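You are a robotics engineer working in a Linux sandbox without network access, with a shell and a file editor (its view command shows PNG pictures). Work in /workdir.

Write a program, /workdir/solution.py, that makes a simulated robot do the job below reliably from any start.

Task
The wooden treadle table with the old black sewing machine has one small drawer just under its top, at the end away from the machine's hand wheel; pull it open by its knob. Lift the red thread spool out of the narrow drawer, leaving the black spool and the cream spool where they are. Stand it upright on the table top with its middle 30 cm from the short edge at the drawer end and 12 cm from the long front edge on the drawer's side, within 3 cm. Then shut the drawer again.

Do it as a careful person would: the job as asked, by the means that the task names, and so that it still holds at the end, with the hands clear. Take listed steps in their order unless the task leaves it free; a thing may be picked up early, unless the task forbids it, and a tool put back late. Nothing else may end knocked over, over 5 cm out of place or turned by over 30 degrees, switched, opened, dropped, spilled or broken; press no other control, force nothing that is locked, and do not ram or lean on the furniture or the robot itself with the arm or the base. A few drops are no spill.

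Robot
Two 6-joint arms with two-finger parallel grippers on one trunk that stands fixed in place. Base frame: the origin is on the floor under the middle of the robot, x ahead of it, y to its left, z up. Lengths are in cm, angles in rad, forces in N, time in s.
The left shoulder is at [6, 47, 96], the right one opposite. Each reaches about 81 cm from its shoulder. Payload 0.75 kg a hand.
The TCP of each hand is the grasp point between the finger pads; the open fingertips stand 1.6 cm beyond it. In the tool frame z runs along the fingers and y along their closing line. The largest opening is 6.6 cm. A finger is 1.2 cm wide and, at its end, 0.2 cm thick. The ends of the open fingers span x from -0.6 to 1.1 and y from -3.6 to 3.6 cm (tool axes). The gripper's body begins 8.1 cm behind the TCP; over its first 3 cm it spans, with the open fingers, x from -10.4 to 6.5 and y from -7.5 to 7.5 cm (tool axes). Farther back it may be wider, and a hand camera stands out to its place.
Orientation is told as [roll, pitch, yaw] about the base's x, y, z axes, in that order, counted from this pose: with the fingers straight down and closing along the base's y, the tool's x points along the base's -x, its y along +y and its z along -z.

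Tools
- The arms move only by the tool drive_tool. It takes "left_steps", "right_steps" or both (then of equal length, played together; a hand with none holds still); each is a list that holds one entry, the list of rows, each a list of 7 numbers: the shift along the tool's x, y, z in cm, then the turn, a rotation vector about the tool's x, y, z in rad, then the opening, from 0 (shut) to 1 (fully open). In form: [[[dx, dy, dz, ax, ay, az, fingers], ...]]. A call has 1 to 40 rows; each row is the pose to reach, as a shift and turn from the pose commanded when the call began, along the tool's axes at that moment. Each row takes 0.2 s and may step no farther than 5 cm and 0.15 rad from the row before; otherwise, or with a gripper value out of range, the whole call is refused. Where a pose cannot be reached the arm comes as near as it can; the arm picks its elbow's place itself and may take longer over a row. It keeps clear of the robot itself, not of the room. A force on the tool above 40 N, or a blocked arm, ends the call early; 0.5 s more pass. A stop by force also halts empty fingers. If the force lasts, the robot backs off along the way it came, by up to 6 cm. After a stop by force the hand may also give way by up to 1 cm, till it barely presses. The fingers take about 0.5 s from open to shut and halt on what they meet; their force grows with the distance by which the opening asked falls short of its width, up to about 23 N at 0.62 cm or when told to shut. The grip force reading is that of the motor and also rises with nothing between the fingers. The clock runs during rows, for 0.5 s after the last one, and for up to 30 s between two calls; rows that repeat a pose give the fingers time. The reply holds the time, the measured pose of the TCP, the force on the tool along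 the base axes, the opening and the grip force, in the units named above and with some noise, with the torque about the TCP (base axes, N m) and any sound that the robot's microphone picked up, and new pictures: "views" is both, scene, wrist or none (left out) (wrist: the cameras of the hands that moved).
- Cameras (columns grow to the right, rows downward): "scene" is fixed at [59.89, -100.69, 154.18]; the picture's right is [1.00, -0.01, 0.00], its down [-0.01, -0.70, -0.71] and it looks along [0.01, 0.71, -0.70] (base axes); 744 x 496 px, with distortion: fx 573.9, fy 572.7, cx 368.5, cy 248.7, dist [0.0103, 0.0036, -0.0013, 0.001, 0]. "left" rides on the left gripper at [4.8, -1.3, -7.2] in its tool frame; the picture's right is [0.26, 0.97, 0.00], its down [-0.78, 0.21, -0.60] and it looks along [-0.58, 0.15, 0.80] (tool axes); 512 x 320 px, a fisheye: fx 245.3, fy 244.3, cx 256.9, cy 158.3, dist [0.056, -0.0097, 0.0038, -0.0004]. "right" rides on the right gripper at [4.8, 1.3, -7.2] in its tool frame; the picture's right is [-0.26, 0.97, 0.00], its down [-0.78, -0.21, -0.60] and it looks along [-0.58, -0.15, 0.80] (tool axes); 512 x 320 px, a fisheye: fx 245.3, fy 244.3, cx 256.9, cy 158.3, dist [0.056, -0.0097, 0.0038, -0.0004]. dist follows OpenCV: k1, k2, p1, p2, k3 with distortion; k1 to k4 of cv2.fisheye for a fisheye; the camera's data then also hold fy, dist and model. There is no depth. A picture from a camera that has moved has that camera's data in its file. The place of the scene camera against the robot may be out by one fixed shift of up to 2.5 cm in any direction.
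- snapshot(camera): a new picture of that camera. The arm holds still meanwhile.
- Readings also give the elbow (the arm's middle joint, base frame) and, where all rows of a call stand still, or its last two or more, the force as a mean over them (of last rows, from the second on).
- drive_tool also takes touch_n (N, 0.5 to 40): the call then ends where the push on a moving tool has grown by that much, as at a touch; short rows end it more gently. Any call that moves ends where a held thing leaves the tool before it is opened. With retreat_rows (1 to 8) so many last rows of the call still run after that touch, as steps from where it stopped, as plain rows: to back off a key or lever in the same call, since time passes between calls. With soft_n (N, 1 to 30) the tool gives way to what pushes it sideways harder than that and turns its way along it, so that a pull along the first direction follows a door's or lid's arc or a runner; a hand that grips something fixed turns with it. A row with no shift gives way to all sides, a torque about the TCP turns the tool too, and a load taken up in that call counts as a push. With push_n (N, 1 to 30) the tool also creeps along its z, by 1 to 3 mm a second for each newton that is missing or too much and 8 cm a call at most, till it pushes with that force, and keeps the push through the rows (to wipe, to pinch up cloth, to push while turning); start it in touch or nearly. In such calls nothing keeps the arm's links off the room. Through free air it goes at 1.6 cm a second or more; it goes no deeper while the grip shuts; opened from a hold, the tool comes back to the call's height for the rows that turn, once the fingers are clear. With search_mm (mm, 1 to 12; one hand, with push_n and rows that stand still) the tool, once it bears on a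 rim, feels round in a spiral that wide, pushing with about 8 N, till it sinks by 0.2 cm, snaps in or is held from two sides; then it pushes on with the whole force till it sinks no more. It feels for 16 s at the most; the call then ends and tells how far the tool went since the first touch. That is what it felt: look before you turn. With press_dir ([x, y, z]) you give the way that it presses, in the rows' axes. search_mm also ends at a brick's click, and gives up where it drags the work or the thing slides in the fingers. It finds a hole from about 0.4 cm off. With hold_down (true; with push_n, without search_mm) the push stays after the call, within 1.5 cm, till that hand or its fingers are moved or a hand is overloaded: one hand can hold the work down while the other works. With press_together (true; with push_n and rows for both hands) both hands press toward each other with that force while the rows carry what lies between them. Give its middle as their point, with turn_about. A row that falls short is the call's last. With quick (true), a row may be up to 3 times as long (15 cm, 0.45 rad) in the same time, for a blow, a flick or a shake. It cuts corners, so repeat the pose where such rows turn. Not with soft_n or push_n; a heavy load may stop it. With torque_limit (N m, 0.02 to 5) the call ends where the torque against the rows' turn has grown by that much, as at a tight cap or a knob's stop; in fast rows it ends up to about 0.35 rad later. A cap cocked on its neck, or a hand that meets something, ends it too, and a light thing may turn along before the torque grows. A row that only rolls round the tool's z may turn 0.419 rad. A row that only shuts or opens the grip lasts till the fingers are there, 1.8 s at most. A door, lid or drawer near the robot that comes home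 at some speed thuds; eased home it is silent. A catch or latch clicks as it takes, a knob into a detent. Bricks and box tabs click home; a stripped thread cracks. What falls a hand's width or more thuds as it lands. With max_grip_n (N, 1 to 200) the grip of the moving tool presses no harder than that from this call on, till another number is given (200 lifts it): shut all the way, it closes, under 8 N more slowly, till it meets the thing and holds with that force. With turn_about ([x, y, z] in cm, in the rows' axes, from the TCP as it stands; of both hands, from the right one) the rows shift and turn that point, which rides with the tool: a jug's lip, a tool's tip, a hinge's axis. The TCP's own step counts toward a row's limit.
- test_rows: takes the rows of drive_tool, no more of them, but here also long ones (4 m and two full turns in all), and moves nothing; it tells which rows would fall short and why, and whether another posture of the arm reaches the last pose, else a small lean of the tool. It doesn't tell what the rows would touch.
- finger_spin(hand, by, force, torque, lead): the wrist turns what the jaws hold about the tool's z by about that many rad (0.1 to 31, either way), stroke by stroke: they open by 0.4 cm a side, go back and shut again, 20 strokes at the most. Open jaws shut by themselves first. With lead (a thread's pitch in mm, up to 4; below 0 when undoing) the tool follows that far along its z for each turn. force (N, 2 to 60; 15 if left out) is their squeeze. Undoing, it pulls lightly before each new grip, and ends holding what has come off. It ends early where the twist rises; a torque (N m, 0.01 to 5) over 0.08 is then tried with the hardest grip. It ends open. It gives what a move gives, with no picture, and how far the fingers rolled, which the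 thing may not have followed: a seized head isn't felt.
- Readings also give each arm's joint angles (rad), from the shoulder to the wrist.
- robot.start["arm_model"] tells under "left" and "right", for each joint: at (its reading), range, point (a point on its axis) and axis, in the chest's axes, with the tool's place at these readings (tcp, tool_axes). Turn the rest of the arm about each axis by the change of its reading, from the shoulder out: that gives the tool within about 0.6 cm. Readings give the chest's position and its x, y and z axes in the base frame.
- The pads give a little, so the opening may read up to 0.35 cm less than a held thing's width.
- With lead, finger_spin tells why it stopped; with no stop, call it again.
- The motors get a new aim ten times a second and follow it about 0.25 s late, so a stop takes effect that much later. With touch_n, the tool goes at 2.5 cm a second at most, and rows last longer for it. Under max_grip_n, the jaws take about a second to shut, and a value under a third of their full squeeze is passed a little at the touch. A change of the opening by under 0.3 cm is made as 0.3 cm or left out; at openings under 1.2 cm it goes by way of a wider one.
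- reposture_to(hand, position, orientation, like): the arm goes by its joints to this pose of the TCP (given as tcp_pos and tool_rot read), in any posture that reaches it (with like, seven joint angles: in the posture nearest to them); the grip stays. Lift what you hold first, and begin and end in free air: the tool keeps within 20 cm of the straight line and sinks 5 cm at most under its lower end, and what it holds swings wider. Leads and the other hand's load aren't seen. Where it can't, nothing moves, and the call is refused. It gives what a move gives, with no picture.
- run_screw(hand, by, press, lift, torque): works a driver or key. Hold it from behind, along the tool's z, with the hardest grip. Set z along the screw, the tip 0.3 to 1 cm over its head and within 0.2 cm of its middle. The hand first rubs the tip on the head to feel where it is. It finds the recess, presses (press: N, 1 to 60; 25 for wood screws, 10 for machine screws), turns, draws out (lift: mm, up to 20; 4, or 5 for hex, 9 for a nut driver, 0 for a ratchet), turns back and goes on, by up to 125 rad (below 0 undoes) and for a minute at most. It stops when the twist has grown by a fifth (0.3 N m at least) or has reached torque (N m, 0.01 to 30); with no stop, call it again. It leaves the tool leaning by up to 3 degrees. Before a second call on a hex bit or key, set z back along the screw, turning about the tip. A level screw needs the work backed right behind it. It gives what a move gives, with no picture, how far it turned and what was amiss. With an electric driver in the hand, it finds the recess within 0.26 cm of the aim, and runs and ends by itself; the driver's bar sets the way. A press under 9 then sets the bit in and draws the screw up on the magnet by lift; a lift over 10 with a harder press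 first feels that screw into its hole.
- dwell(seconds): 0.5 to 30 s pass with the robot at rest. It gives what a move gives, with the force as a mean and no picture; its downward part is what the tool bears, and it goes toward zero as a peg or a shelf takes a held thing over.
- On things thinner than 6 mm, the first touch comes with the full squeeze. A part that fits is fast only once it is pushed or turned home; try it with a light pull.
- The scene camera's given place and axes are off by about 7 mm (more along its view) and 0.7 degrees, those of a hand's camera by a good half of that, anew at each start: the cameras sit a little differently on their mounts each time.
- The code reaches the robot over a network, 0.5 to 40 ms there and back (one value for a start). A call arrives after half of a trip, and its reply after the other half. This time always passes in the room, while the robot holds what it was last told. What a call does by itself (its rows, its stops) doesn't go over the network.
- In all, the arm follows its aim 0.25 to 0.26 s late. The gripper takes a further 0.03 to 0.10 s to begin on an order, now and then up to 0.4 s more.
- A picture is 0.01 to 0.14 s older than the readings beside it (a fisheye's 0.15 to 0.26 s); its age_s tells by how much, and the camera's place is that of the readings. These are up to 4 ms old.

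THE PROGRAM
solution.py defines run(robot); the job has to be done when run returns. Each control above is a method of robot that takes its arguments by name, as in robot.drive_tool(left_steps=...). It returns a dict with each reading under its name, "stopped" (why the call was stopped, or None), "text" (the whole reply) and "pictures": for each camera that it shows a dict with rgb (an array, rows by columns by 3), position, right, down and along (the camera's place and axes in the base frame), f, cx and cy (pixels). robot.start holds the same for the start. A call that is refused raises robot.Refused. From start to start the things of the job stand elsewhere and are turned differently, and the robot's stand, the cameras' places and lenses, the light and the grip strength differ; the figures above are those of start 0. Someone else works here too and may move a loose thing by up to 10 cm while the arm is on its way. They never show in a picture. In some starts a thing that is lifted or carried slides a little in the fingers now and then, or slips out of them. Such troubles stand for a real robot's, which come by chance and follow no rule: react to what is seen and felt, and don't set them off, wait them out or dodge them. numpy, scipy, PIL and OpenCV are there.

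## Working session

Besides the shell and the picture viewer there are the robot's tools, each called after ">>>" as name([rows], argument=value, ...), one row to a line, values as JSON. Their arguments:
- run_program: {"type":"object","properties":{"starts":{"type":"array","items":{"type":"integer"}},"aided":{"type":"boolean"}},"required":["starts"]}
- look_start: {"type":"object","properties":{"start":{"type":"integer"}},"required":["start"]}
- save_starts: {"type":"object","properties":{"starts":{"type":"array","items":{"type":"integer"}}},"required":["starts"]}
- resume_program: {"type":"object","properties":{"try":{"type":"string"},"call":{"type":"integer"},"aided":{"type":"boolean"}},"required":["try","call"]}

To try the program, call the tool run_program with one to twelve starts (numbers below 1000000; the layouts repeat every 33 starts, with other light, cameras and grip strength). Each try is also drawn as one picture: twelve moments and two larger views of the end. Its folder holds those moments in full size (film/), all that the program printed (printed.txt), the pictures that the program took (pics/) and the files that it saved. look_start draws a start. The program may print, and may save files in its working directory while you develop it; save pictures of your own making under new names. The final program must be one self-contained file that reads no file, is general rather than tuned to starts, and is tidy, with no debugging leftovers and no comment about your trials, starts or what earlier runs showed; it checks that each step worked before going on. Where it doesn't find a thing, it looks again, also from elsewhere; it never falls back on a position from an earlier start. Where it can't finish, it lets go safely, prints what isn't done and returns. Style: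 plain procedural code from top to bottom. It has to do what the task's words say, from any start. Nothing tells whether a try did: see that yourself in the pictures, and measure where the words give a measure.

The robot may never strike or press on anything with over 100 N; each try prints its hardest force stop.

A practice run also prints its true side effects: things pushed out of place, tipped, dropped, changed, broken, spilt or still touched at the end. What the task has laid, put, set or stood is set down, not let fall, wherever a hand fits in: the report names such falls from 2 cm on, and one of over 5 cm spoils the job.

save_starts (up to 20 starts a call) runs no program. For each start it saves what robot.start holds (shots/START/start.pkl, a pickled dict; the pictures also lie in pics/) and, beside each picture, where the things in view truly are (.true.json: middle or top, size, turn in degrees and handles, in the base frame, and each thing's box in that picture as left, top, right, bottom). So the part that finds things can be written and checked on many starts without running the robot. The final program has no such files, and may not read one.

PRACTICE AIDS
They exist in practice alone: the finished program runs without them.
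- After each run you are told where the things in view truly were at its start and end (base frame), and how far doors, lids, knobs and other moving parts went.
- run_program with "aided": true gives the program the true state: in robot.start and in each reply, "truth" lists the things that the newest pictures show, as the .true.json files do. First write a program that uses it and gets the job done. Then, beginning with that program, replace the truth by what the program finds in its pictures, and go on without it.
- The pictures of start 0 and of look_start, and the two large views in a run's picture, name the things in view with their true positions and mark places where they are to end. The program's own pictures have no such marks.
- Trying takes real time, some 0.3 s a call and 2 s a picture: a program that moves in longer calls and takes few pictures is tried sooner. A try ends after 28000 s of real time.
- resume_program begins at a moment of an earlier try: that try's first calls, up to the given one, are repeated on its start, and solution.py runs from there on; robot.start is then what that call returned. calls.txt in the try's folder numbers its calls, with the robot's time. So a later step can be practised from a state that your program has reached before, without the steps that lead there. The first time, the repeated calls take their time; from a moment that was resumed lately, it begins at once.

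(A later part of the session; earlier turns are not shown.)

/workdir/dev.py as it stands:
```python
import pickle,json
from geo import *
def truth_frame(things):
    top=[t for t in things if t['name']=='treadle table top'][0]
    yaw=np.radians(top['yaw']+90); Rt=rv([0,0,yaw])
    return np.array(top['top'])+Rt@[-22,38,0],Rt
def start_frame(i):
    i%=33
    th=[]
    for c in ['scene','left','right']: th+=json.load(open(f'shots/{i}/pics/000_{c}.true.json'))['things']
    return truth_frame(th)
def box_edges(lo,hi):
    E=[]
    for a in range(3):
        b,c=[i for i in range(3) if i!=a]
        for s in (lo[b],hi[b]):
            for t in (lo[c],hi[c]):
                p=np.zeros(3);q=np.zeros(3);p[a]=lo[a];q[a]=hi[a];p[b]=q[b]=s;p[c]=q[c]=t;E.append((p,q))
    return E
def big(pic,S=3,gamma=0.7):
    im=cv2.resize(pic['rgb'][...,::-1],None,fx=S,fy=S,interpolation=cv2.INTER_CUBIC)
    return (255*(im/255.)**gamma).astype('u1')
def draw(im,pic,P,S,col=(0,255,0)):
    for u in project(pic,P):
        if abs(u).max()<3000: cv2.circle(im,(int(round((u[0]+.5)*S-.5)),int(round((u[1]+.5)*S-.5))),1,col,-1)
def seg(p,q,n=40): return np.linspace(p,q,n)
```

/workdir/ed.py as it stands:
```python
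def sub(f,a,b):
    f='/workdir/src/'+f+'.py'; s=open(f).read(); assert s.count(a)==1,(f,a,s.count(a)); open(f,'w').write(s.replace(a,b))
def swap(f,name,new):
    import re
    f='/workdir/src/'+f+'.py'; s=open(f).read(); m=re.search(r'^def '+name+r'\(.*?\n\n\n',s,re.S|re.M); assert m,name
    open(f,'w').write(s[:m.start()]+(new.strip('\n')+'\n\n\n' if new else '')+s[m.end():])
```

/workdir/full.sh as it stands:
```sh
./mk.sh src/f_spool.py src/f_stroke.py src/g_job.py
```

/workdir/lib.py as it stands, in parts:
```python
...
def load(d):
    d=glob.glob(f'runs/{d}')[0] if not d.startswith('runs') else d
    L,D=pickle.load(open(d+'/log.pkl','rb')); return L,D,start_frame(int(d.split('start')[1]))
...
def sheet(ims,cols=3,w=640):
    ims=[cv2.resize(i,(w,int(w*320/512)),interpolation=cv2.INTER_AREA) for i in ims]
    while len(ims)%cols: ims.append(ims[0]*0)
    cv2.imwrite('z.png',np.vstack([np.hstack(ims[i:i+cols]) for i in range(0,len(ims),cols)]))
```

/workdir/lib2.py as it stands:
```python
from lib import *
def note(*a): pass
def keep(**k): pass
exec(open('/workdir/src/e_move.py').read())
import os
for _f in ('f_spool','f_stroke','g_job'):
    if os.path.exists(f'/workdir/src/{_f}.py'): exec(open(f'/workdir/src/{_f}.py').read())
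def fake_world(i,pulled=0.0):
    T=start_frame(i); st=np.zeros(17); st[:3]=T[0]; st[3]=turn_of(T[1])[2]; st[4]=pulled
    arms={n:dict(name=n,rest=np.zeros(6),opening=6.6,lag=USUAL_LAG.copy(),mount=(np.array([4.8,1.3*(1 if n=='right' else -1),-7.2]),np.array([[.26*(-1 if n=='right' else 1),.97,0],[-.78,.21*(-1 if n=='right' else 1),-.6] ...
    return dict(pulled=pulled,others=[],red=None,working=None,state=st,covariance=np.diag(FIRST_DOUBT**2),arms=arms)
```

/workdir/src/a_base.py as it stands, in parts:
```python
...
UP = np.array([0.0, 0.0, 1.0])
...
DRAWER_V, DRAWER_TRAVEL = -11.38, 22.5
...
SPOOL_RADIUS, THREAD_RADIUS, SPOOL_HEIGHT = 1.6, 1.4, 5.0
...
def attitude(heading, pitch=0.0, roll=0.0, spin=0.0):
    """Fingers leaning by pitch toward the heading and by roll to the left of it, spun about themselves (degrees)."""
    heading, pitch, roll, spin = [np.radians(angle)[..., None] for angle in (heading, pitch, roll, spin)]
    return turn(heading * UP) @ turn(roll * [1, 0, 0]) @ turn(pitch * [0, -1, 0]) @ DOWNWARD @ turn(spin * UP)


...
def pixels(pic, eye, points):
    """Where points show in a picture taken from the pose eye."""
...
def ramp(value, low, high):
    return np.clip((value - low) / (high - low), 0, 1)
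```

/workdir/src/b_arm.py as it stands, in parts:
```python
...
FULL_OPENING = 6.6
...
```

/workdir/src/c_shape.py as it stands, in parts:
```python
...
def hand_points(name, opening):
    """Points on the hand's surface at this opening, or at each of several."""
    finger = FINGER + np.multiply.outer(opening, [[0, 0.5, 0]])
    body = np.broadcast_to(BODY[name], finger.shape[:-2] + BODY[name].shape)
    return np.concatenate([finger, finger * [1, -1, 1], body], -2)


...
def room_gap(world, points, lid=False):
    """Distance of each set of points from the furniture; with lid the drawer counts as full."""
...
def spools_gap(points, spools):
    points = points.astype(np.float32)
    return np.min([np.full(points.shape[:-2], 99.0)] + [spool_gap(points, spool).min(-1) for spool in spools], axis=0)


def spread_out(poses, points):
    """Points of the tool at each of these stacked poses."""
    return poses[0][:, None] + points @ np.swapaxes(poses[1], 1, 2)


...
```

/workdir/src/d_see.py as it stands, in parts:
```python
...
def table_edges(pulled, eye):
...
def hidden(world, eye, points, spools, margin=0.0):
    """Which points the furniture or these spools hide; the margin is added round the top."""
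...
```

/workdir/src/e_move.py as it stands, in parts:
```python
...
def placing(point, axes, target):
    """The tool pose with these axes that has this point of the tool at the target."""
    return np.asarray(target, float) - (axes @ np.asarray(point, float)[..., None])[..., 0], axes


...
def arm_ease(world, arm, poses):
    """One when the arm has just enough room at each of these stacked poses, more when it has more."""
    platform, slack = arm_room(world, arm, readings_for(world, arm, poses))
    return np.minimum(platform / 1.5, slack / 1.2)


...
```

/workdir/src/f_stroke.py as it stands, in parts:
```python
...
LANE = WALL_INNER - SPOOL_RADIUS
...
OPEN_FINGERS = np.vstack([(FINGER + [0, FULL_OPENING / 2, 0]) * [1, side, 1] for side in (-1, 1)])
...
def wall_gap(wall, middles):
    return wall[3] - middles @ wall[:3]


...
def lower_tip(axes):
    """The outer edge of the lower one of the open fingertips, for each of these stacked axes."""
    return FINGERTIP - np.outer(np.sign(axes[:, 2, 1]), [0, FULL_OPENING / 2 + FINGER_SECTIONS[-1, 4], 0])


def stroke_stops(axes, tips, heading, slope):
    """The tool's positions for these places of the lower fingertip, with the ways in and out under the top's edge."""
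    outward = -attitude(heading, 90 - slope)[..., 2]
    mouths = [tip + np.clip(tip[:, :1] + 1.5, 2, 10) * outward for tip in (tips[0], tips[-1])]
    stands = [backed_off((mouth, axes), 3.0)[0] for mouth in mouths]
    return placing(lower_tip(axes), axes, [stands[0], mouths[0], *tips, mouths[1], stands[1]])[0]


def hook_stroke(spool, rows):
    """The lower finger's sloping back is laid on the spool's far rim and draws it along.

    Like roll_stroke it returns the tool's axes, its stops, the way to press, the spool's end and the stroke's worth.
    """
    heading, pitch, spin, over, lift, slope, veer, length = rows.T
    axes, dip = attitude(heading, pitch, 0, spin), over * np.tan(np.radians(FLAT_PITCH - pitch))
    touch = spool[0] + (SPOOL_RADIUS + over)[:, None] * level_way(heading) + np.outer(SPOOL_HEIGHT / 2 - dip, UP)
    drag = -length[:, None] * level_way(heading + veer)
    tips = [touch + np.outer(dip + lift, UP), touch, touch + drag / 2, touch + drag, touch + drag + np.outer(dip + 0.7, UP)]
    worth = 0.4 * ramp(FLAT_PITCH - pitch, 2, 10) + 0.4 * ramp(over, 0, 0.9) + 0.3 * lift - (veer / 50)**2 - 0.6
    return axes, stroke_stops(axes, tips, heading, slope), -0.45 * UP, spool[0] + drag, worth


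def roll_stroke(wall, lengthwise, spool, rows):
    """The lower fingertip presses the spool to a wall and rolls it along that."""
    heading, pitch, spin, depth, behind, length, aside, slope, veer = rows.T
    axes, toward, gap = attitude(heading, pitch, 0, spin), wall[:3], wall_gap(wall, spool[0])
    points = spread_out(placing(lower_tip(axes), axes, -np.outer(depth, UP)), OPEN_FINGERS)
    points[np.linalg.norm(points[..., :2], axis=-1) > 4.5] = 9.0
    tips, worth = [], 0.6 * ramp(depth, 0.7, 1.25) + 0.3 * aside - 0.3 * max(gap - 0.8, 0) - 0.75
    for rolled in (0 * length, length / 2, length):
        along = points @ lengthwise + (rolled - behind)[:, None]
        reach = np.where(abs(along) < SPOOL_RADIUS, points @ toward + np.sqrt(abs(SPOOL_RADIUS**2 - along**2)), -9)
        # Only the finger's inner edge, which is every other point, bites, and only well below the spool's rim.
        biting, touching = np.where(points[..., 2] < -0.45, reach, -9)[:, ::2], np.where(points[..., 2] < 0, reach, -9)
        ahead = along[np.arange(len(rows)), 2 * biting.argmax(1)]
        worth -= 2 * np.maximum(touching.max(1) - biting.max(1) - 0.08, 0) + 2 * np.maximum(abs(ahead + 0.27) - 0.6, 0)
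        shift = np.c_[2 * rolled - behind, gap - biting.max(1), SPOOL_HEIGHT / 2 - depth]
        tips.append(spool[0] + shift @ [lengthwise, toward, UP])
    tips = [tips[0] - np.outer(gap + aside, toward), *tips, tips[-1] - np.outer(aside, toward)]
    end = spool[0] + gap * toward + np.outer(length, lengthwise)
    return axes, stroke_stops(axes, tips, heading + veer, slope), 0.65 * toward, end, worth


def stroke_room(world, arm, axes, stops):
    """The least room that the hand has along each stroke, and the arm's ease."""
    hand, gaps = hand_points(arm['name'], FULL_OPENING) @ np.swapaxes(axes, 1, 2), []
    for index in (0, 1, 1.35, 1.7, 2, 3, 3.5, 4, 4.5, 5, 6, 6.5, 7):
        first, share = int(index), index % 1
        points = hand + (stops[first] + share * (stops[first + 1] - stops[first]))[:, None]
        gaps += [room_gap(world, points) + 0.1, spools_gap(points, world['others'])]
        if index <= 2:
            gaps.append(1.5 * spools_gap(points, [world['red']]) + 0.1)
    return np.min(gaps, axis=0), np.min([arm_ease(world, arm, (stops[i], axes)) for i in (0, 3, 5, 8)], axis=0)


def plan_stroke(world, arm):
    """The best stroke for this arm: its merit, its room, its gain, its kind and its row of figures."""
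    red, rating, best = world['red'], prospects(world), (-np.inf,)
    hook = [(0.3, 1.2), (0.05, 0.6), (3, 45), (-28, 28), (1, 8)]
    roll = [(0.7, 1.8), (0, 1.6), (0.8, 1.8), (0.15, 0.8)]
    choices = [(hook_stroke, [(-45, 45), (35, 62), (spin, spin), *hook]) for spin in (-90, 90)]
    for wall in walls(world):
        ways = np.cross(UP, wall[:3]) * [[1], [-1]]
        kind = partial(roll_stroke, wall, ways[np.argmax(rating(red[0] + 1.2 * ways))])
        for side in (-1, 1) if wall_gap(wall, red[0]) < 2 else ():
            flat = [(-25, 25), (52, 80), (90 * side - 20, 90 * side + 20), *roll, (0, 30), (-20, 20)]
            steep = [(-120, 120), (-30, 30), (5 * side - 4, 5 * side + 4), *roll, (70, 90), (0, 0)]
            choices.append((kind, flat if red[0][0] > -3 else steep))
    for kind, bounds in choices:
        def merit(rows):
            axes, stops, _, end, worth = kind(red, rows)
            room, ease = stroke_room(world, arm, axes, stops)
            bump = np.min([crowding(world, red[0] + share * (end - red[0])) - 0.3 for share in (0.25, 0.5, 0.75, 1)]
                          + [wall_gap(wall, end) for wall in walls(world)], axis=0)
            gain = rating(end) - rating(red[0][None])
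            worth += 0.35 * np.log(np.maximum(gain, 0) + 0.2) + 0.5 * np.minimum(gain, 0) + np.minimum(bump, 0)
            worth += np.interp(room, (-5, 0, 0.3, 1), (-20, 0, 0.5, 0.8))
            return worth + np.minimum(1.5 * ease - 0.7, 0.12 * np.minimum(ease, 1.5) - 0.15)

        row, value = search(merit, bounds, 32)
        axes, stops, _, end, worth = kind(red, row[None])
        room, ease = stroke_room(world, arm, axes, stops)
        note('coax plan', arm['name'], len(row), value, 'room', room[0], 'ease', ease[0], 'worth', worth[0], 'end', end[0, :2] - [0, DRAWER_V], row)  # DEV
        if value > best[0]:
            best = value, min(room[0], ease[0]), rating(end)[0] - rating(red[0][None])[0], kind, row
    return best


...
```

```bash
cd /workdir; grep -vE "path|vantage|slid |coax plan right" runs/031_start4/notes.txt | awk -F'[][]' '$2>=41 && $2<=109' | cut -c1-170; cat s3.py
```

```text
[41] look left x [0.17, 0.21, -0.06, -0.37, -0.0, -0.4, 0.06] share 0.72 sd [0.23, 0.04, 0.06] pulled 22.56 chi 1.1
[43] look left x [0.0, 0.02, -0.03, 0.12, 0.02, -0.08, -0.02] share 0.95 sd [0.09, 0.09, 0.06] pulled 22.54 chi 0.1
[45] look left x [0.02, 0.01, -0.04, 0.02, 0.04, -0.08, -0.0] share 0.93 sd [0.16, 0.09, 0.08] pulled 22.54 chi 0.06
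[47] look left x [-0.13, 0.1, -0.0, -0.11, 0.14, 0.14, 0.0] share 0.93 sd [0.14, 0.06, 0.04] pulled 22.54 chi 0.6
[47] standing [-7.55, -13.83, 54.54, -0.0] [5.7, -8.42, 29.23, 28.14] [4.68, -13.8, 14.52, -5.61]
[47] red in drawer [5.7, -8.42, -6.8, 0.0, 0.0, 1.0, 29.23, 28.14] [5.73, -8.48, -6.8, 0.0, 0.0, 1.0, 30.39, 27.81]
[47] mark
[47] coax plan left 8 -2.14 room -0.8 ease 0.68 worth 0.35 end [-2.14, 1.46] [8.0, 55.33, -90.0, 0.91, 0.51, 8.47, 2.39, 8.0]
[47] coax plan left 8 -1.99 room -0.78 ease 1.49 worth 0.34 end [-2.05, 1.16] [6.09, 52.13, 90.0, 0.92, 0.51, 9.56, 6.51, 7.97]
[47] coax plan left 9 0.23 room 0.19 ease 1.5 worth -0.11 end [4.9, 2.97] [4.45, 62.1, -80.25, 1.26, 0.37, 0.83, 0.15, 24.15, -17.77]
[47] coax plan left 9 0.35 room 0.26 ease 1.85 worth -0.1 end [4.93, 2.97] [-4.38, 60.77, 102.02, 1.27, 0.25, 0.8, 0.18, 11.33, -8.76]
[47] coax choice left 0.26 0.76 [-4.38, 60.77, 102.02, 1.27, 0.25, 0.8, 0.18, 11.33, -8.76]
[49] look left x [-0.02, 0.11, -0.08, -0.23, 0.2, 0.38, 0.0] share 0.92 sd [0.1, 0.07, 0.07] pulled 22.54 chi 0.85
[51] look left x [-0.21, 0.12, -0.13, -0.15, 0.06, 0.22, 0.0] share 0.91 sd [0.12, 0.07, 0.04] pulled 22.54 chi 1.31
[51] red again [5.21, -8.27, -6.8, -0.52, 0.21, 12.48, 0.54]
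[52]   feel [-0.69, -10.47, -0.7] [0.02, 0.1, -0.08] [-7.7, 9.0, 8.0] 
[53]   feel [-0.05, -10.6, -0.81] [0.04, 0.18, -0.05] [-8.9, 8.9, 8.0] 
[54]   feel [0.58, -10.73, -0.91] [0.1, -0.02, 0.04] [-10.0, 10.1, 8.2] 
[55]   feel [1.22, -10.86, -1.02] [-0.02, -0.0, 0.0] [-9.1, 10.6, 8.3] 
[56]   feel [1.85, -10.98, -1.13] [-0.0, -0.03, 0.02] [-8.8, 10.5, 8.0] 
[57]   feel [2.49, -11.11, -1.24] [-0.08, -0.01, 0.02] [-9.9, 11.1, 8.6] 
[58]   feel [3.12, -11.24, -1.35] [0.02, 0.07, 0.09] [-10.7, 10.7, 9.0] 
[59]   feel [3.76, -11.37, -1.46] [-0.03, 0.13, -0.13] [-11.1, 11.3, 8.8] 
[60]   feel [4.4, -11.5, -1.57] [0.03, -0.13, -0.01] [-10.3, 12.0, 8.2] 
[61]   feel [5.03, -11.63, -1.68] [0.03, 0.02, 0.13] [-11.0, 10.8, 9.3] 
[62]   feel [5.67, -11.76, -1.79] [-0.11, 0.06, -0.06] [-11.3, 11.9, 8.7] 
[63] TRUE beside tip [7.0, -11.52, -2.58] low [5.36, -10.66, -5.64]
[64]   pressed [-0.39, -0.39, -0.35] [9.4, -13.6, -10.6]
[65] TRUE pressed tip [6.72, -11.29, -2.88] low [5.06, -10.38, -5.92]
[66]   dragged [-0.18, -0.46, -0.26] [11.9, -13.7, -11.0]
[67] TRUE dragged tip [6.13, -11.22, -2.79] low [4.48, -10.33, -5.83]
[68]   dragged [-0.17, -0.31, -0.3] [12.1, -13.8, -11.2]
[69] TRUE dragged [4.42, -13.82, -6.8, 0.0, -135.0] tip [5.34, -10.94, -2.82] low [3.7, -10.08, -5.88]
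[72] TRUE out [-7.61, -13.8, -6.8, 0.0, -135.0] tip [-1.31, -9.95, 0.63] low [-3.0, -9.06, -2.4]
[74] look left x [0.29, -0.1, -0.39, -0.09, -0.37, -0.06, 0.01] share 0.96 sd [0.09, 0.09, 0.05] pulled 22.55 chi 4.95
[76] look left x [0.11, -0.26, -0.34, -0.15, -0.05, -0.04, -0.01] share 0.96 sd [0.17, 0.09, 0.08] pulled 22.54 chi 3.61
[78] look left x [0.23, -0.01, -0.05, -0.2, -0.14, 0.01, -0.0] share 0.93 sd [0.13, 0.07, 0.04] pulled 22.54 chi 1.14
[78] standing [-7.59, -13.83, 48.27, -0.18] [5.44, -8.61, 31.58, 29.55] [4.58, -13.83, 15.03, -4.67]
[78] red in drawer [5.44, -8.61, -6.8, 0.0, 0.0, 1.0, 31.58, 29.55] [5.44, -8.61, -6.8, 0.0, 0.0, 1.0, 31.58, 29.55]
[78] mark
[78] coax plan left 8 -2.08 room -0.69 ease 1.79 worth -0.11 end [-2.42, 1.25] [8.71, 62.0, -90.0, 0.92, 0.05, 3.0, 2.23, 8.0]
[78] coax plan left 8 -1.98 room -0.78 ease 1.77 worth 0.34 end [-2.38, 1.18] [6.56, 52.09, 90.0, 0.93, 0.51, 14.97, 4.92, 7.98]
[78] coax plan left 9 0.14 room 0.17 ease 1.37 worth -0.11 end [4.62, 2.97] [5.34, 60.01, -76.64, 1.28, 0.33, 0.81, 0.15, 9.22, -19.22]
[78] coax plan left 9 0.27 room 0.24 ease 2.08 worth -0.11 end [4.64, 2.97] [-4.59, 60.33, 101.36, 1.25, 0.25, 0.8, 0.16, 14.86, -18.67]
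[78] coax choice left 0.24 0.68 [-4.59, 60.33, 101.36, 1.25, 0.25, 0.8, 0.16, 14.86, -18.67]
[80] look left x [0.32, -0.25, 0.05, -0.33, -0.39, 0.02, -0.0] share 0.87 sd [0.1, 0.08, 0.09] pulled 22.54 chi 3.07
[82] look left x [0.26, -0.19, -0.07, -0.1, -0.24, 0.1, -0.0] share 0.92 sd [0.1, 0.06, 0.05] pulled 22.54 chi 2.14
[83]   feel [0.16, -9.68, -0.29] [0.04, 0.09, 0.06] [-7.9, 9.6, 7.5] 
[84]   feel [0.73, -9.92, -0.44] [0.01, -0.08, 0.05] [-9.4, 10.1, 8.6] 
[85]   feel [1.31, -10.15, -0.58] [-0.07, -0.05, -0.04] [-9.8, 10.1, 7.3] 
[86]   feel [1.89, -10.39, -0.73] [-0.01, 0.01, -0.01] [-9.2, 11.5, 8.0] 
[87]   feel [2.47, -10.63, -0.88] [0.03, 0.17, -0.02] [-8.6, 11.2, 8.6] 
[88]   feel [3.04, -10.86, -1.03] [0.04, -0.04, 0.1] [-9.5, 10.2, 8.1] 
[89]   feel [3.62, -11.1, -1.17] [-0.0, 0.07, -0.03] [-10.0, 11.1, 8.0] 
[90]   feel [4.2, -11.33, -1.32] [-0.0, -0.27, -0.04] [-5.8, 4.6, 8.1] 
[91]   feel [4.77, -11.57, -1.47] [-0.06, -0.02, 0.12] [-10.7, 10.6, 8.5] 
[92]   feel [5.35, -11.81, -1.62] [-0.0, 0.03, -0.19] [-10.8, 10.2, 9.2] 
[93]   feel [5.93, -12.04, -1.76] [0.1, 0.18, 0.12] [-11.5, 10.8, 8.5] 
[94] TRUE beside tip [7.46, -11.68, -2.39] low [5.77, -10.85, -5.43]
[95]   pressed [-0.14, -0.24, -0.26] [10.5, -14.6, -11.9]
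[96] TRUE pressed tip [7.22, -11.11, -2.77] low [5.53, -10.26, -5.81]
[97]   dragged [0.03, -0.01, -0.08] [12.9, -13.8, -11.8]
[98] TRUE dragged tip [6.6, -10.74, -2.6] low [4.91, -9.87, -5.63]
[99]   dragged [0.02, -0.12, -0.05] [11.9, -13.0, -10.5]
[100] TRUE dragged tip [5.78, -10.71, -2.55] low [4.1, -9.85, -5.59]
[103] TRUE out [-7.61, -13.8, -6.8, 0.0, -135.0] tip [-0.59, -9.08, 1.48] low [-2.26, -8.24, -1.57]
[105] look left x [0.05, 0.03, -0.23, 0.05, -0.08, 0.09, 0.01] share 0.96 sd [0.09, 0.09, 0.05] pulled 22.55 chi 0.94
[107] look left x [-0.04, -0.14, -0.22, -0.12, 0.22, -0.08, -0.0] share 0.96 sd [0.16, 0.09, 0.08] pulled 22.55 chi 1.35
[109] look left x [0.08, 0.03, 0.04, -0.23, -0.03, -0.09, -0.0] share 0.92 sd [0.13, 0.06, 0.04] pulled 22.54 chi 0.35
[109] standing [-7.59, -13.77, 46.68, -0.22] [6.57, -8.17, 21.19, 23.02] [4.73, -13.86, 8.24, -5.45]
[109] red in drawer [6.57, -8.17, -6.8, 0.0, 0.0, 1.0, 21.19, 23.02] [6.56, -8.18, -6.8, 0.0, 0.0, 1.0, 21.01, 22.87]
[109] mark
[109] coax plan left 8 -2.22 room -0.8 ease 0.48 worth 0.31 end [-1.35, 2.2] [-0.71, 37.05, -90.0, 0.8, 0.59, 44.49, 7.96, 7.98]
[109] coax plan left 8 -2.04 room -0.79 ease 1.44 worth 0.35 end [-1.31, 1.81] [7.88, 55.21, 90.0, 0.91, 0.5, 8.5, 2.22, 8.0]
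[109] coax plan left 9 0.46 room 0.29 ease 1.68 worth -0.08 end [5.72, 2.97] [3.18, 60.1, -91.54, 1.27, 0.41, 0.84, 0.24, 15.75, -13.67]
[109] coax plan left 9 0.05 room 0.21 ease 1.67 worth -0.35 end [5.73, 2.97] [0.63, 64.39, 89.99, 1.02, 0.39, 0.83, 0.23, 18.95, -17.32]
[109] coax choice left 0.29 0.88 [3.18, 60.1, -91.54, 1.27, 0.41, 0.84, 0.24, 15.75, -13.67]
from lib import *
L,D=pickle.load(open('runs/'+sys.argv[1]+'/log.pkl','rb'))
ims=[]
for n in map(int,sys.argv[2:]):
    p=list(L[n][2]['pictures'].values())[0]['rgb'][...,::-1]; im=(255*(p/255.)**.55).astype('u1').copy(); cv2.putText(im,str(n),(5,20),0,.7,(0,255,0),2); ims.append(im)
sheet(ims,2,768)
```

```bash
cd /workdir; grep -E "coax choice|TRUE (beside|out|at|dragged|pressed)|pressed \[|dragged \[|standing|pinch|STOP|SHORT" runs/031_start12/notes.txt | cut -c1-150 | head -90
```

```text
[66] standing [-7.02, -14.02, 61.58, -1.65] [5.57, -8.42, 32.31, 29.18] [5.36, -14.07, 7.08, -4.12]
[66] coax choice right 0.34 1.12 [1.59, 58.38, 92.64, 1.26, 0.65, 1.13, 0.29, 18.06, -2.48]
[83] TRUE beside tip [8.12, -11.16, -2.49] low [6.24, -11.05, -5.53]
[84]   pressed [0.33, -0.71, -0.12] [-11.4, -21.9, 13.0]
[85] TRUE pressed tip [8.43, -10.87, -2.65] low [6.53, -10.76, -5.69]
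[86]   dragged [0.21, -0.56, -0.12] [13.7, 17.5, -12.9]
[87] TRUE dragged tip [7.19, -10.62, -2.64] low [5.31, -10.51, -5.69]
[88]   dragged [0.13, -0.5, -0.19] [13.0, 17.4, -13.3]
[89] TRUE dragged [-6.89, -14.02, -6.8, 0.0, -90.0] tip [5.98, -10.45, -2.72] low [4.1, -10.35, -5.76]
[92] TRUE out [-6.98, -13.99, -6.8, 0.0, -84.0] tip [-0.83, -10.87, 1.76] low [-2.72, -10.76, -1.28]
[99] standing [-7.11, -14.08, 60.81, -1.8] [5.61, -8.43, 33.23, 29.15] [5.27, -14.08, 11.13, -4.04]
[99] coax choice right 0.3 1.08 [0.39, 58.28, 93.76, 1.28, 0.6, 1.09, 0.33, 15.93, -15.1]
[117] TRUE beside tip [8.04, -11.08, -2.4] low [6.17, -10.86, -5.45]
[118]   pressed [0.2, -0.39, 0.09] [-10.8, -20.9, 12.9]
[119] TRUE pressed tip [8.29, -10.66, -2.45] low [6.41, -10.44, -5.49]
[120]   dragged [0.31, -0.41, 0.13] [15.0, 17.2, -11.9]
[121] TRUE dragged tip [7.32, -10.57, -2.4] low [5.46, -10.37, -5.46]
[122]   dragged [0.25, -0.38, 0.08] [13.1, 17.6, -12.3]
[123] TRUE dragged tip [6.15, -10.41, -2.45] low [4.28, -10.21, -5.5]
[126] TRUE out [-7.33, -14.07, -6.8, 0.0, -81.0] tip [-0.9, -9.79, 1.27] low [-2.8, -9.58, -1.76]
[133] standing [-7.48, -14.08, 61.49, -2.0] [5.63, -8.62, 29.89, 27.92] [5.4, -14.15, 6.63, -4.12]
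[133] coax choice right 0.33 0.97 [0.66, 58.23, 92.51, 1.29, 0.62, 1.1, 0.2, 11.14, -11.77]
[151] TRUE beside tip [8.1, -11.25, -2.55] low [6.21, -11.11, -5.58]
[152]   pressed [0.35, -0.53, 0.1] [-5.5, -12.2, 9.2]
[153] TRUE pressed tip [8.48, -10.72, -2.44] low [6.6, -10.61, -5.49]
[154]   dragged [0.29, -0.58, 0.01] [13.7, 17.1, -13.1]
[155] TRUE dragged tip [7.33, -10.66, -2.53] low [5.45, -10.52, -5.57]
[156]   dragged [0.35, -0.57, 0.03] [14.4, 17.0, -12.5]
[157] TRUE dragged tip [6.29, -10.54, -2.52] low [4.41, -10.39, -5.56]
[160] TRUE out [-7.52, -14.0, -6.8, 0.0, -79.0] tip [-0.93, -9.91, 0.96] low [-2.83, -9.79, -2.07]
[167] standing [-7.66, -14.08, 63.12, -1.95] [4.62, -8.52, 34.83, 23.57] [5.5, -14.14, 7.02, -3.91]
[167] coax choice right 0.38 1.04 [6.59, 58.33, 91.47, 1.25, 0.68, 1.1, 0.65, 28.15, 9.69]
[183] TRUE beside tip [7.09, -11.19, -2.65] low [5.2, -11.3, -5.7]
[184]   pressed [0.44, -0.78, 0.01] [-8.0, -18.5, 11.7]
[185] TRUE pressed tip [7.62, -10.64, -2.5] low [5.74, -10.77, -5.54]
[186]   dragged [0.28, -0.7, -0.09] [14.1, 14.5, -14.6]
[187] TRUE dragged tip [6.35, -10.51, -2.6] low [4.48, -10.65, -5.65]
[188]   dragged [0.19, -0.6, -0.01] [14.0, 15.2, -13.7]
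[189] TRUE dragged tip [5.16, -10.33, -2.52] low [3.28, -10.49, -5.57]
[192] TRUE out [-7.94, -14.28, -6.8, 0.0, -80.0] tip [-0.5, -12.5, 2.13] low [-2.39, -12.63, -0.91]
[199] standing [-8.13, -14.3, 58.42, -1.65] [4.05, -8.42, 35.0, 22.44] [5.4, -14.06, 8.85, -3.97]
[199] coax choice right 0.33 1.49 [8.29, 58.17, 92.92, 1.26, 1.09, 1.51, 0.77, 15.47, 7.22]
[215] TRUE beside tip [7.03, -11.17, -2.47] low [5.13, -11.27, -5.51]
[216]   pressed [0.27, -0.65, 0.0] [-8.6, -18.3, 11.2]
[217] TRUE pressed tip [7.31, -10.48, -2.51] low [5.43, -10.56, -5.56]
[218]   dragged [0.35, -0.74, -0.07] [15.1, 13.8, -13.7]
[219] TRUE dragged tip [5.89, -10.58, -2.6] low [3.99, -10.63, -5.63]
[220]   dragged [-0.02, -0.11, -0.04] [10.8, 16.2, -12.3]
[221] TRUE dragged [3.64, -8.49, -6.8, 0.0, 166.0] tip [4.0, -9.85, -2.56] low [2.09, -9.92, -5.59]
[224] TRUE out [-8.26, -14.27, -6.8, 0.0, -80.0] tip [-0.85, -12.23, 0.99] low [-2.75, -12.32, -2.05]
[231] standing [-8.4, -14.3, 55.72, -1.35] [3.91, -8.52, 29.41, 21.17] [5.41, -14.15, 7.34, -4.19]
[231] coax choice right 0.38 1.42 [10.26, 58.29, 92.12, 1.25, 1.09, 1.49, 0.78, 23.64, -2.17]
[247] TRUE beside tip [6.75, -11.1, -2.67] low [4.89, -11.31, -5.72]
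[248]   pressed [0.47, -0.83, 0.04] [-8.4, -17.2, 11.5]
[249] TRUE pressed tip [7.36, -10.53, -2.47] low [5.5, -10.76, -5.52]
[250]   dragged [0.23, -0.71, -0.1] [14.4, 14.4, -14.0]
[251] TRUE dragged [3.13, -8.41, -6.8, 0.0, 147.0] tip [5.63, -10.43, -2.61] low [3.75, -10.62, -5.65]
[252]   dragged [0.28, -0.7, 0.02] [13.7, 13.6, -14.3]
[253] TRUE dragged [2.6, -8.43, -6.8, 0.0, 125.0] tip [4.19, -10.35, -2.49] low [2.31, -10.55, -5.53]
[256] TRUE out [2.6, -8.43, -6.8, 0.0, 125.0] tip [-0.67, -11.8, 1.55] low [-2.55, -12.01, -1.49]
[263] standing [-8.84, -14.3, 60.62, -1.2] [2.56, -8.39, 42.87, 22.7] [5.41, -14.21, 10.12, -4.23]
[263] coax choice right 0.4 1.81 [8.86, 58.73, 87.51, 1.26, 1.44, 1.8, 0.8, 26.05, -18.41]
[277] TRUE beside [2.6, -8.43, -6.8, 0.0, 125.0] tip [5.87, -10.91, -2.47] low [4.06, -11.36, -5.53]
[278]   pressed [0.23, -0.55, -0.01] [-8.3, -18.0, 10.6]
[279] TRUE pressed [2.6, -8.43, -6.8, 0.0, 126.0] tip [6.13, -10.09, -2.51] low [4.32, -10.53, -5.57]
[280]   dragged [0.3, -0.57, -0.08] [13.2, 14.5, -13.3]
[281] TRUE dragged [1.74, -8.44, -6.8, 0.0, 94.0] tip [4.4, -10.08, -2.58] low [2.59, -10.5, -5.64]
[282]   dragged [0.34, -0.61, 0.1] [11.5, 11.6, -11.3]
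[283] TRUE dragged [0.89, -8.44, -6.8, 0.0, 63.0] tip [2.65, -10.04, -2.4] low [0.86, -10.48, -5.46]
[286] TRUE out [0.89, -8.44, -6.8, 0.0, 62.0] tip [-0.87, -10.84, 0.94] low [-2.69, -11.27, -2.12]
[293] standing [-10.16, -14.36, 58.09, 0.15] [0.9, -8.44, 49.64, 25.74] [5.41, -14.13, 3.5, -4.62]
[293] pinch plan right -1.41 -0.92 1.16 1.73 [34.32, 33.43, 0.0, 0.15, 3.7, 1.01, 0.2, 0.27, 4.24]
[293] coax choice right 0.3 5.07 [6.81, 55.49, -90.0, 0.8, 0.05, 9.51, 2.16, 7.21]
[305] TRUE beside [0.89, -8.44, -6.8, 0.0, 62.0] tip [5.34, -7.85, -1.19] low [3.35, -8.09, -4.16]
[306]   pressed [0.24, -0.05, 0.47] [-8.8, -15.5, 11.1]
[307] TRUE pressed [0.98, -8.48, -6.8, 2.0, 62.0] tip [5.53, -7.92, -1.46] low [3.55, -8.17, -4.43]
[308]   dragged [0.19, -0.1, 0.46] [11.5, 16.7, -11.1]
[309] TRUE dragged [-2.29, -8.99, -6.8, 0.0, 62.0] tip [1.91, -8.54, -1.47] low [-0.08, -8.78, -4.44]
[310]   dragged [0.24, -0.15, 0.46] [9.8, 14.3, -10.4]
[311] TRUE dragged [-5.56, -9.5, -6.8, 0.0, 62.0] tip [-1.6, -9.14, -1.46] low [-3.58, -9.38, -4.44]
[314] TRUE out [-5.56, -9.5, -6.8, 0.0, 62.0] tip [-5.11, -9.45, 2.57] low [-7.13, -9.67, -0.38]
[320] standing [-5.67, -9.43, 83.14, 36.56] [-10.15, -14.36, 58.42, -0.0] [5.42, -14.24, 6.48, -4.82]
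[320] pinch plan left 0.7 0.64 2.54 1.85 [-89.99, 11.03, 0.0, 0.3, 5.04, 1.04, 0.28, 0.0, 2.08]
[320] pinch plan right 1.02 0.89 2.58 2.0 [69.38, 29.94, 0.0, 0.27, 5.08, 0.69, -0.05, 0.29, 3.16]
[334] TRUE at grip [-5.56, -9.5, -6.8, 0.0, 62.0] tip [-5.6, -9.09, -7.1] low [-2.26, -10.37, -7.12]
[335] pinched 3.06
```

```bash
cd /workdir; grep -n "mark" runs/031_start23/notes.txt | head -3; grep -E "coax choice|standing" runs/031_start23/notes.txt | cut -c1-150 | head -20
cat > p4.py <<'EOF'
from ed import *
swap('f_stroke','roll_stroke','''
def roll_stroke(wall, lengthwise, spool, rows):
    """The lower fingertip presses the spool to a wall and rolls it along that."""
    heading, pitch, spin, depth, behind, length, aside, slope, veer = rows.T
    axes, toward, gap = attitude(heading, pitch, 0, spin), wall[:3], wall_gap(wall, spool[0])
    points = spread_out(placing(lower_tip(axes), axes, -np.outer(depth, UP)), OPEN_FINGERS)
    points[np.linalg.norm(points[..., :2], axis=-1) > 4.5] = 9.0
    tips, worth = [], 0.6 * ramp(depth, 0.7, 1.25) + 0.8 * ramp(aside, 0.1, 0.6) - 0.3 * max(gap - 0.8, 0) - 1.3
    for rolled in (0 * length, length / 2, length, length + 0.35):
        along = points @ lengthwise + (rolled - behind)[:, None]
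        reach = np.where(abs(along) < SPOOL_RADIUS, points @ toward + np.sqrt(abs(SPOOL_RADIUS**2 - along**2)), -9)
        # Only the finger's inner edge, which is every other point, bites, and only well below the spool's rim.
        biting, touching = np.where(points[..., 2] < -0.45, reach, -9)[:, ::2], np.where(points[..., 2] < 0, reach, -9)
        ahead = along[np.arange(len(rows)), 2 * biting.argmax(1)]
        worth -= 2 * np.maximum(touching.max(1) - biting.max(1) - 0.08, 0) + 2 * np.maximum(abs(ahead + 0.4) - 0.8, 0)
        shift = np.c_[2 * rolled - behind, gap - biting.max(1), SPOOL_HEIGHT / 2 - depth]
        tips.append(spool[0] + shift @ [lengthwise, toward, UP])
    tips = [tips[0] - np.outer(gap + aside, toward), *tips[:3], tips[2] - np.outer(aside, toward)]
    end = spool[0] + gap * toward + np.outer(length, lengthwise)
    return axes, stroke_stops(axes, tips, heading + veer, slope), 0.85 * toward, end, worth
''')
swap('f_stroke','stroke_room','''
def stroke_room(world, arm, axes, stops, press):
    """The least room that the hand has along each stroke, and the arm's ease.

    The fingertips may brush another spool a little toward its wall; the rest of the hand keeps well clear.
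    """
    local, others, gaps = hand_points(arm['name'], FULL_OPENING), world['others'], []
    hand, at_tip, at_body = local @ np.swapaxes(axes, 1, 2), local[:, 2] > -2.5, local[:, 2] < -6
    brushed = [(middle + [0, np.copysign(min(LANE - abs(middle[1] - DRAWER_V), 0.6), middle[1] - DRAWER_V), 0], axis)
               for middle, axis in others]
    for index in (0, 1, 1.35, 1.7, 2, 3, 3.5, 4, 4.5, 5, 6, 6.25, 6.5, 7):
        first, share = int(index), index % 1
        points = hand + (stops[first] + share * (stops[first + 1] - stops[first]))[:, None]
        points += 0.4 * (3 <= index <= 5) * press * [1, 1, 0]
        gaps += [room_gap(world, points) + 0.1, spools_gap(points[:, at_tip], brushed) + 0.2,
                 spools_gap(points[:, ~at_tip], others), spools_gap(points[:, at_body], others) - 0.45]
        if index <= 2:
            gaps.append(spools_gap(points, [world['red']]) - 0.1)
    return np.min(gaps, axis=0), np.min([arm_ease(world, arm, (stops[i], axes)) for i in (0, 3, 5, 8)], axis=0)
''')
sub('f_stroke','''            axes, stops, _, end, worth = kind(red, rows)
            room, ease = stroke_room(world, arm, axes, stops)''','''            axes, stops, press, end, worth = kind(red, rows)
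            room, ease = stroke_room(world, arm, axes, stops, press)''')
sub('f_stroke','''        axes, stops, _, end, worth = kind(red, row[None])
        room, ease = stroke_room(world, arm, axes, stops)''','''        axes, stops, press, end, worth = kind(red, row[None])
        room, ease = stroke_room(world, arm, axes, stops, press)''')
sub('f_stroke',"roll = [(0.7, 1.8), (0, 1.6), (0.8, 1.8), (0.15, 0.8)]","roll = [(0.7, 1.8), (0, 1.8), (0.6, 1.8), (0.15, 0.8)]")
sub('f_stroke',"flat = [(-25, 25), (52, 80)","flat = [(-45, 45), (50, 80)")
EOF
PYTHONPATH=. python3 p4.py; ./full.sh
cat > s7.py <<'EOF'
from lib2 import *
import lib2
def pr(*a):
    if a[0]=='coax plan' and a[3]<TH: return
    print(*[np.round(x,2).tolist() if isinstance(x,(np.ndarray,float)) else x for x in a][1:],flush=True)
TH=float(os.environ.get('TH',-1.5)); lib2.note=pr
for arg in sys.argv[1:]:
    run,n=arg.split('/'); w=pickle.loads(pickle.load(open('runs/'+run+'/marks.pkl','rb'))[int(n)])
    print('==',arg,np.round(w['red'][0][:2]-[0,DRAWER_V],1),[np.round(o[0][:2]-[0,DRAWER_V],1) for o in w['others']])
    for a in w['arms'].values(): plan_stroke(w,a)
EOF
(python3 s7.py 031_start4/47 031_start12/66 > o1.txt 2>&1 & TH=-2.5 python3 s7.py 031_start16/50 031_start22/53 > o2.txt 2>&1; wait); cat o1.txt o2.txt
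```

```text
47:[50] mark
88:[81] mark
129:[109] mark
[50] standing [-1.01, -8.48, 63.26, -4.2] [4.38, -13.53, 30.03, 26.77] [-13.1, -8.55, 34.84, -1.35]
[50] coax choice left 0.02 0.43 [4.19, 55.03, -77.71, 1.19, 0.49, 0.95, 0.21, 15.54, 15.18]
[81] standing [-0.96, -8.52, 58.97, -4.2] [-13.01, -8.46, 42.76, -1.05] [3.65, -14.34, 43.4, 33.38]
[81] coax choice left 0.22 0.82 [-5.01, 64.0, 70.87, 1.27, 0.34, 0.82, 0.3, 28.32, -14.39]
[109] standing [-0.98, -8.55, 57.13, -4.2] [4.33, -14.34, 45.46, 32.9] [-13.08, -8.52, 38.05, -1.35]
[109] coax choice left 0.3 0.82 [4.23, 61.18, -104.27, 1.23, 0.27, 0.83, 0.27, 24.52, 1.65]
[140] standing [-1.0, -8.42, 60.91, -4.2] [-13.06, -8.52, 40.19, -1.05] [3.76, -14.4, 42.68, 31.82]
[140] coax choice left 0.3 0.83 [3.79, 60.85, -103.14, 1.25, 0.29, 0.83, 0.43, 28.56, 1.46]
[170] standing [-0.88, -8.47, 56.66, -4.2] [2.9, -14.33, 53.41, 34.13] [-13.03, -8.49, 42.86, -1.05]
[170] coax choice left 0.16 8.61 [-0.33, 62.0, -90.0, 0.47, 0.05, 17.38, -8.82, 8.0]
[202] standing [-2.62, -13.45, 101.37, 31.13] [-0.92, -8.4, 62.37, -4.2] [-13.03, -8.49, 42.76, -1.05]
[202] coax choice left 1.12 2.91 [-4.21, 53.58, -90.0, 1.01, 0.6, 15.25, 0.0, 4.67]
[227] standing [-6.82, -12.93, 61.25, 14.23] [-0.81, -8.4, 56.46, -4.2] [-13.0, -8.49, 41.54, -1.35]
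== 031_start4/47 [5.7 2.9] [array([-7.6, -2.5]), array([ 4.7, -2.4])]
left 9 0.62 room 0.31 ease 1.48 worth 0.09 end [4.91, 2.97] [5.99, 59.01, -88.9, 1.25, 0.75, 0.82, 0.6, 22.6, 5.96]
left 9 0.52 room 0.25 ease 1.75 worth 0.09 end [4.92, 2.97] [-0.19, 58.4, 87.81, 1.24, 0.69, 0.8, 0.61, 21.98, -14.43]
== 031_start12/66 [5.6 3. ] [array([-7. , -2.6]), array([ 5.4, -2.7])]
left 9 -0.83 room 0.28 ease 0.41 worth -1.12 end [4.97, 2.97] [-8.58, 59.72, -98.37, 1.3, 0.94, 0.6, 0.66, 16.14, 17.96]
left 9 -0.24 room 0.2 ease 0.39 worth -0.39 end [4.97, 2.97] [-7.22, 58.82, 83.69, 1.02, 0.39, 0.6, 0.74, 25.48, -11.86]
right 9 0.05 room 0.01 ease 0.95 worth 0.1 end [4.83, 2.97] [14.24, 58.45, -96.53, 1.27, 0.73, 0.74, 0.62, 15.23, 0.27]
right 9 0.46 room 0.27 ease 1.09 worth 0.1 end [4.96, 2.97] [12.19, 57.18, 94.25, 1.26, 0.51, 0.61, 0.61, 19.76, 1.14]
== 031_start16/50 [4.8 2.5] [array([-1.2,  3. ]), array([-13.1,   2.9])]
left 9 -1.83 room 0.03 ease 0.41 worth -1.55 end [4.22, 2.97] [-7.77, 51.02, -95.72, 1.02, 0.08, 0.6, 0.74, 18.97, 6.66]
left 9 -0.93 room 0.01 ease 0.4 worth -0.62 end [4.22, 2.97] [-10.21, 51.3, 84.52, 1.09, 0.25, 0.6, 0.71, 6.77, 7.58]
right 8 -2.2 room -0.8 ease 0.5 worth 0.35 end [-1.69, -2.07] [39.48, 52.6, -90.0, 0.87, 0.56, 4.77, -4.49, 7.95]
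right 8 -2.37 room -0.81 ease 0.55 worth 0.24 end [-0.79, -1.85] [41.25, 57.38, 90.0, 1.02, 0.47, 8.87, -3.53, 7.1]
right 9 -0.02 room 0.01 ease 0.81 worth 0.1 end [3.93, 2.97] [14.16, 61.51, -108.41, 1.36, 1.49, 0.89, 0.68, 18.47, 4.5]
right 9 0.03 room 0.04 ease 0.77 worth 0.1 end [3.93, 2.97] [8.97, 63.08, 70.44, 1.35, 0.89, 0.89, 0.6, 21.68, 7.58]
== 031_start22/53 [6.1 2.2] [array([-10.1,  -1.5]), array([ 1.9, -1.5])]
left 8 -2.15 room -0.79 ease 0.87 worth 0.33 end [-1.84, 2.64] [-8.4, 54.74, -90.0, 1.12, 0.46, 4.3, 5.49, 8.0]
left 8 -2.09 room -0.78 ease 1.38 worth 0.31 end [-1.81, 2.97] [-15.98, 52.12, 90.0, 0.92, 0.51, 4.68, 10.64, 8.0]
left 9 -1.77 room -0.24 ease 0.42 worth -0.5 end [5.38, 2.97] [-10.98, 54.68, 85.72, 1.2, 0.41, 0.77, 0.64, 21.82, -0.53]
right 9 -1.56 room -0.24 ease 0.77 worth -0.23 end [5.49, 2.97] [14.66, 57.16, -90.22, 0.95, 0.67, 0.65, 0.6, 10.91, 10.41]
right 9 -1.6 room -0.27 ease 0.67 worth -0.29 end [5.29, 2.97] [11.1, 57.79, 89.06, 0.89, 0.79, 0.86, 0.6, 9.58, -7.14]
```

```bash
cd /workdir; cat lib.py | head -40; cat > s8.py <<'EOF'
from lib2 import *
L,D=pickle.load(open('runs/'+sys.argv[1]+'/log.pkl','rb'))
ims=[]
for n in map(int,sys.argv[2:]):
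    d=[d for d in D if d['n']==n and d['kind']=='look'][0]
    pic=L[n][2]['pictures'][d['hand']]; p=pic['rgb'][...,::-1]; im=cv2.resize((255*(p/255.)**.55).astype('u1'),None,fx=2,fy=2,interpolation=cv2.INTER_CUBIC)
    w=dict(pulled=d['pulled'],others=[],red=None); e=table_edges(d['pulled'],d['eye'][0]); e=e[~hidden(w,d['eye'][0],e[:,:3],[])]
    for uv,r in zip(pixels(pic,d['eye'],e[:,:3]),e[:,10]): cv2.circle(im,tuple(int(x) for x in uv*2+.5),2,(0,255,0) if r else (255,0,255),-1)
    cv2.putText(im,str(n),(5,20),0,.7,(0,255,0),2); ims.append(im)
sheet(ims,1,1024)
EOF
python3 s8.py 031_start17 254 266
```

```text
def note(*a): pass
for _f in ('a_base','b_arm','c_shape','d_see','d_spools'): exec(open(f'/workdir/src/{_f}.py').read())
import pickle,glob,sys,time
from dev import start_frame
np.set_printoptions(linewidth=220,suppress=True,precision=2)
def load(d):
    d=glob.glob(f'runs/{d}')[0] if not d.startswith('runs') else d
    L,D=pickle.load(open(d+'/log.pkl','rb')); return L,D,start_frame(int(d.split('start')[1]))
def truth_at(L,n,T):
    out={'spools':[]}
    for t in L[n][2].get('truth') or []:
        if 'drawer' in t['name']: out['pulled']=t['now']
        if 'spool' in t['name']: out['spools'].append(((np.array(t['centre'])-T[0])@T[1],t['yaw'],t['tilt']))
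    return out
def overlay(L,k,S=2,extra=()):
    pic=L[k['n']][2]['pictures'][k['hand']]; v=new_view(pic); cover_fingers(v,k['mount'],k['width'])
    im=cv2.resize(pic['rgb'][...,::-1],None,fx=S,fy=S,interpolation=cv2.INTER_CUBIC); im=(255*(im/255.)**.65).astype('u1')
    w=dict(pulled=k['pulled'],others=k['others']); eye=k['eye']
    E=table_edges(k['pulled'],eye[0]); E=E[~hidden(w,eye[0],E[:,:3],k['others']+([k['spool']] if k['spool'] else []))]
    for s in ([k['spool']] if k['spool'] else [])+list(k['others'])+list(extra):
        e=spool_edges(s,eye[0],2); E=np.vstack([E,e[~hidden(dict(w,others=[]),eye[0],e[:,:3],[])]])
    uv,n=edge_normals(v,eye,E); o,g=seek_edges(v,uv,n,E[:,9],3); ok=clear_in(v,uv)
    for u,a,b in zip(uv[ok],o[ok],g[ok]): cv2.circle(im,tuple(((u+.5)*S).astype(int).tolist()),2,(255,128,0) if b<8 else (0,255,0) if abs(a)<1.5 else (0,0,255),-1)
    for s in (-1,1): cv2.drawMarker(im,tuple(((pixels(v,k['mount'],FINGERTIP+[0,s*k['width']/2,0])+.5)*S).astype(int).tolist()),(255,0,255),0,8)
    return im
def sheet(ims,cols=3,w=640):
    ims=[cv2.resize(i,(w,int(w*320/512)),interpolation=cv2.INTER_AREA) for i in ims]
    while len(ims)%cols: ims.append(ims[0]*0)
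    cv2.imwrite('z.png',np.vstack([np.hstack(ims[i:i+cols]) for i in range(0,len(ims),cols)]))
```

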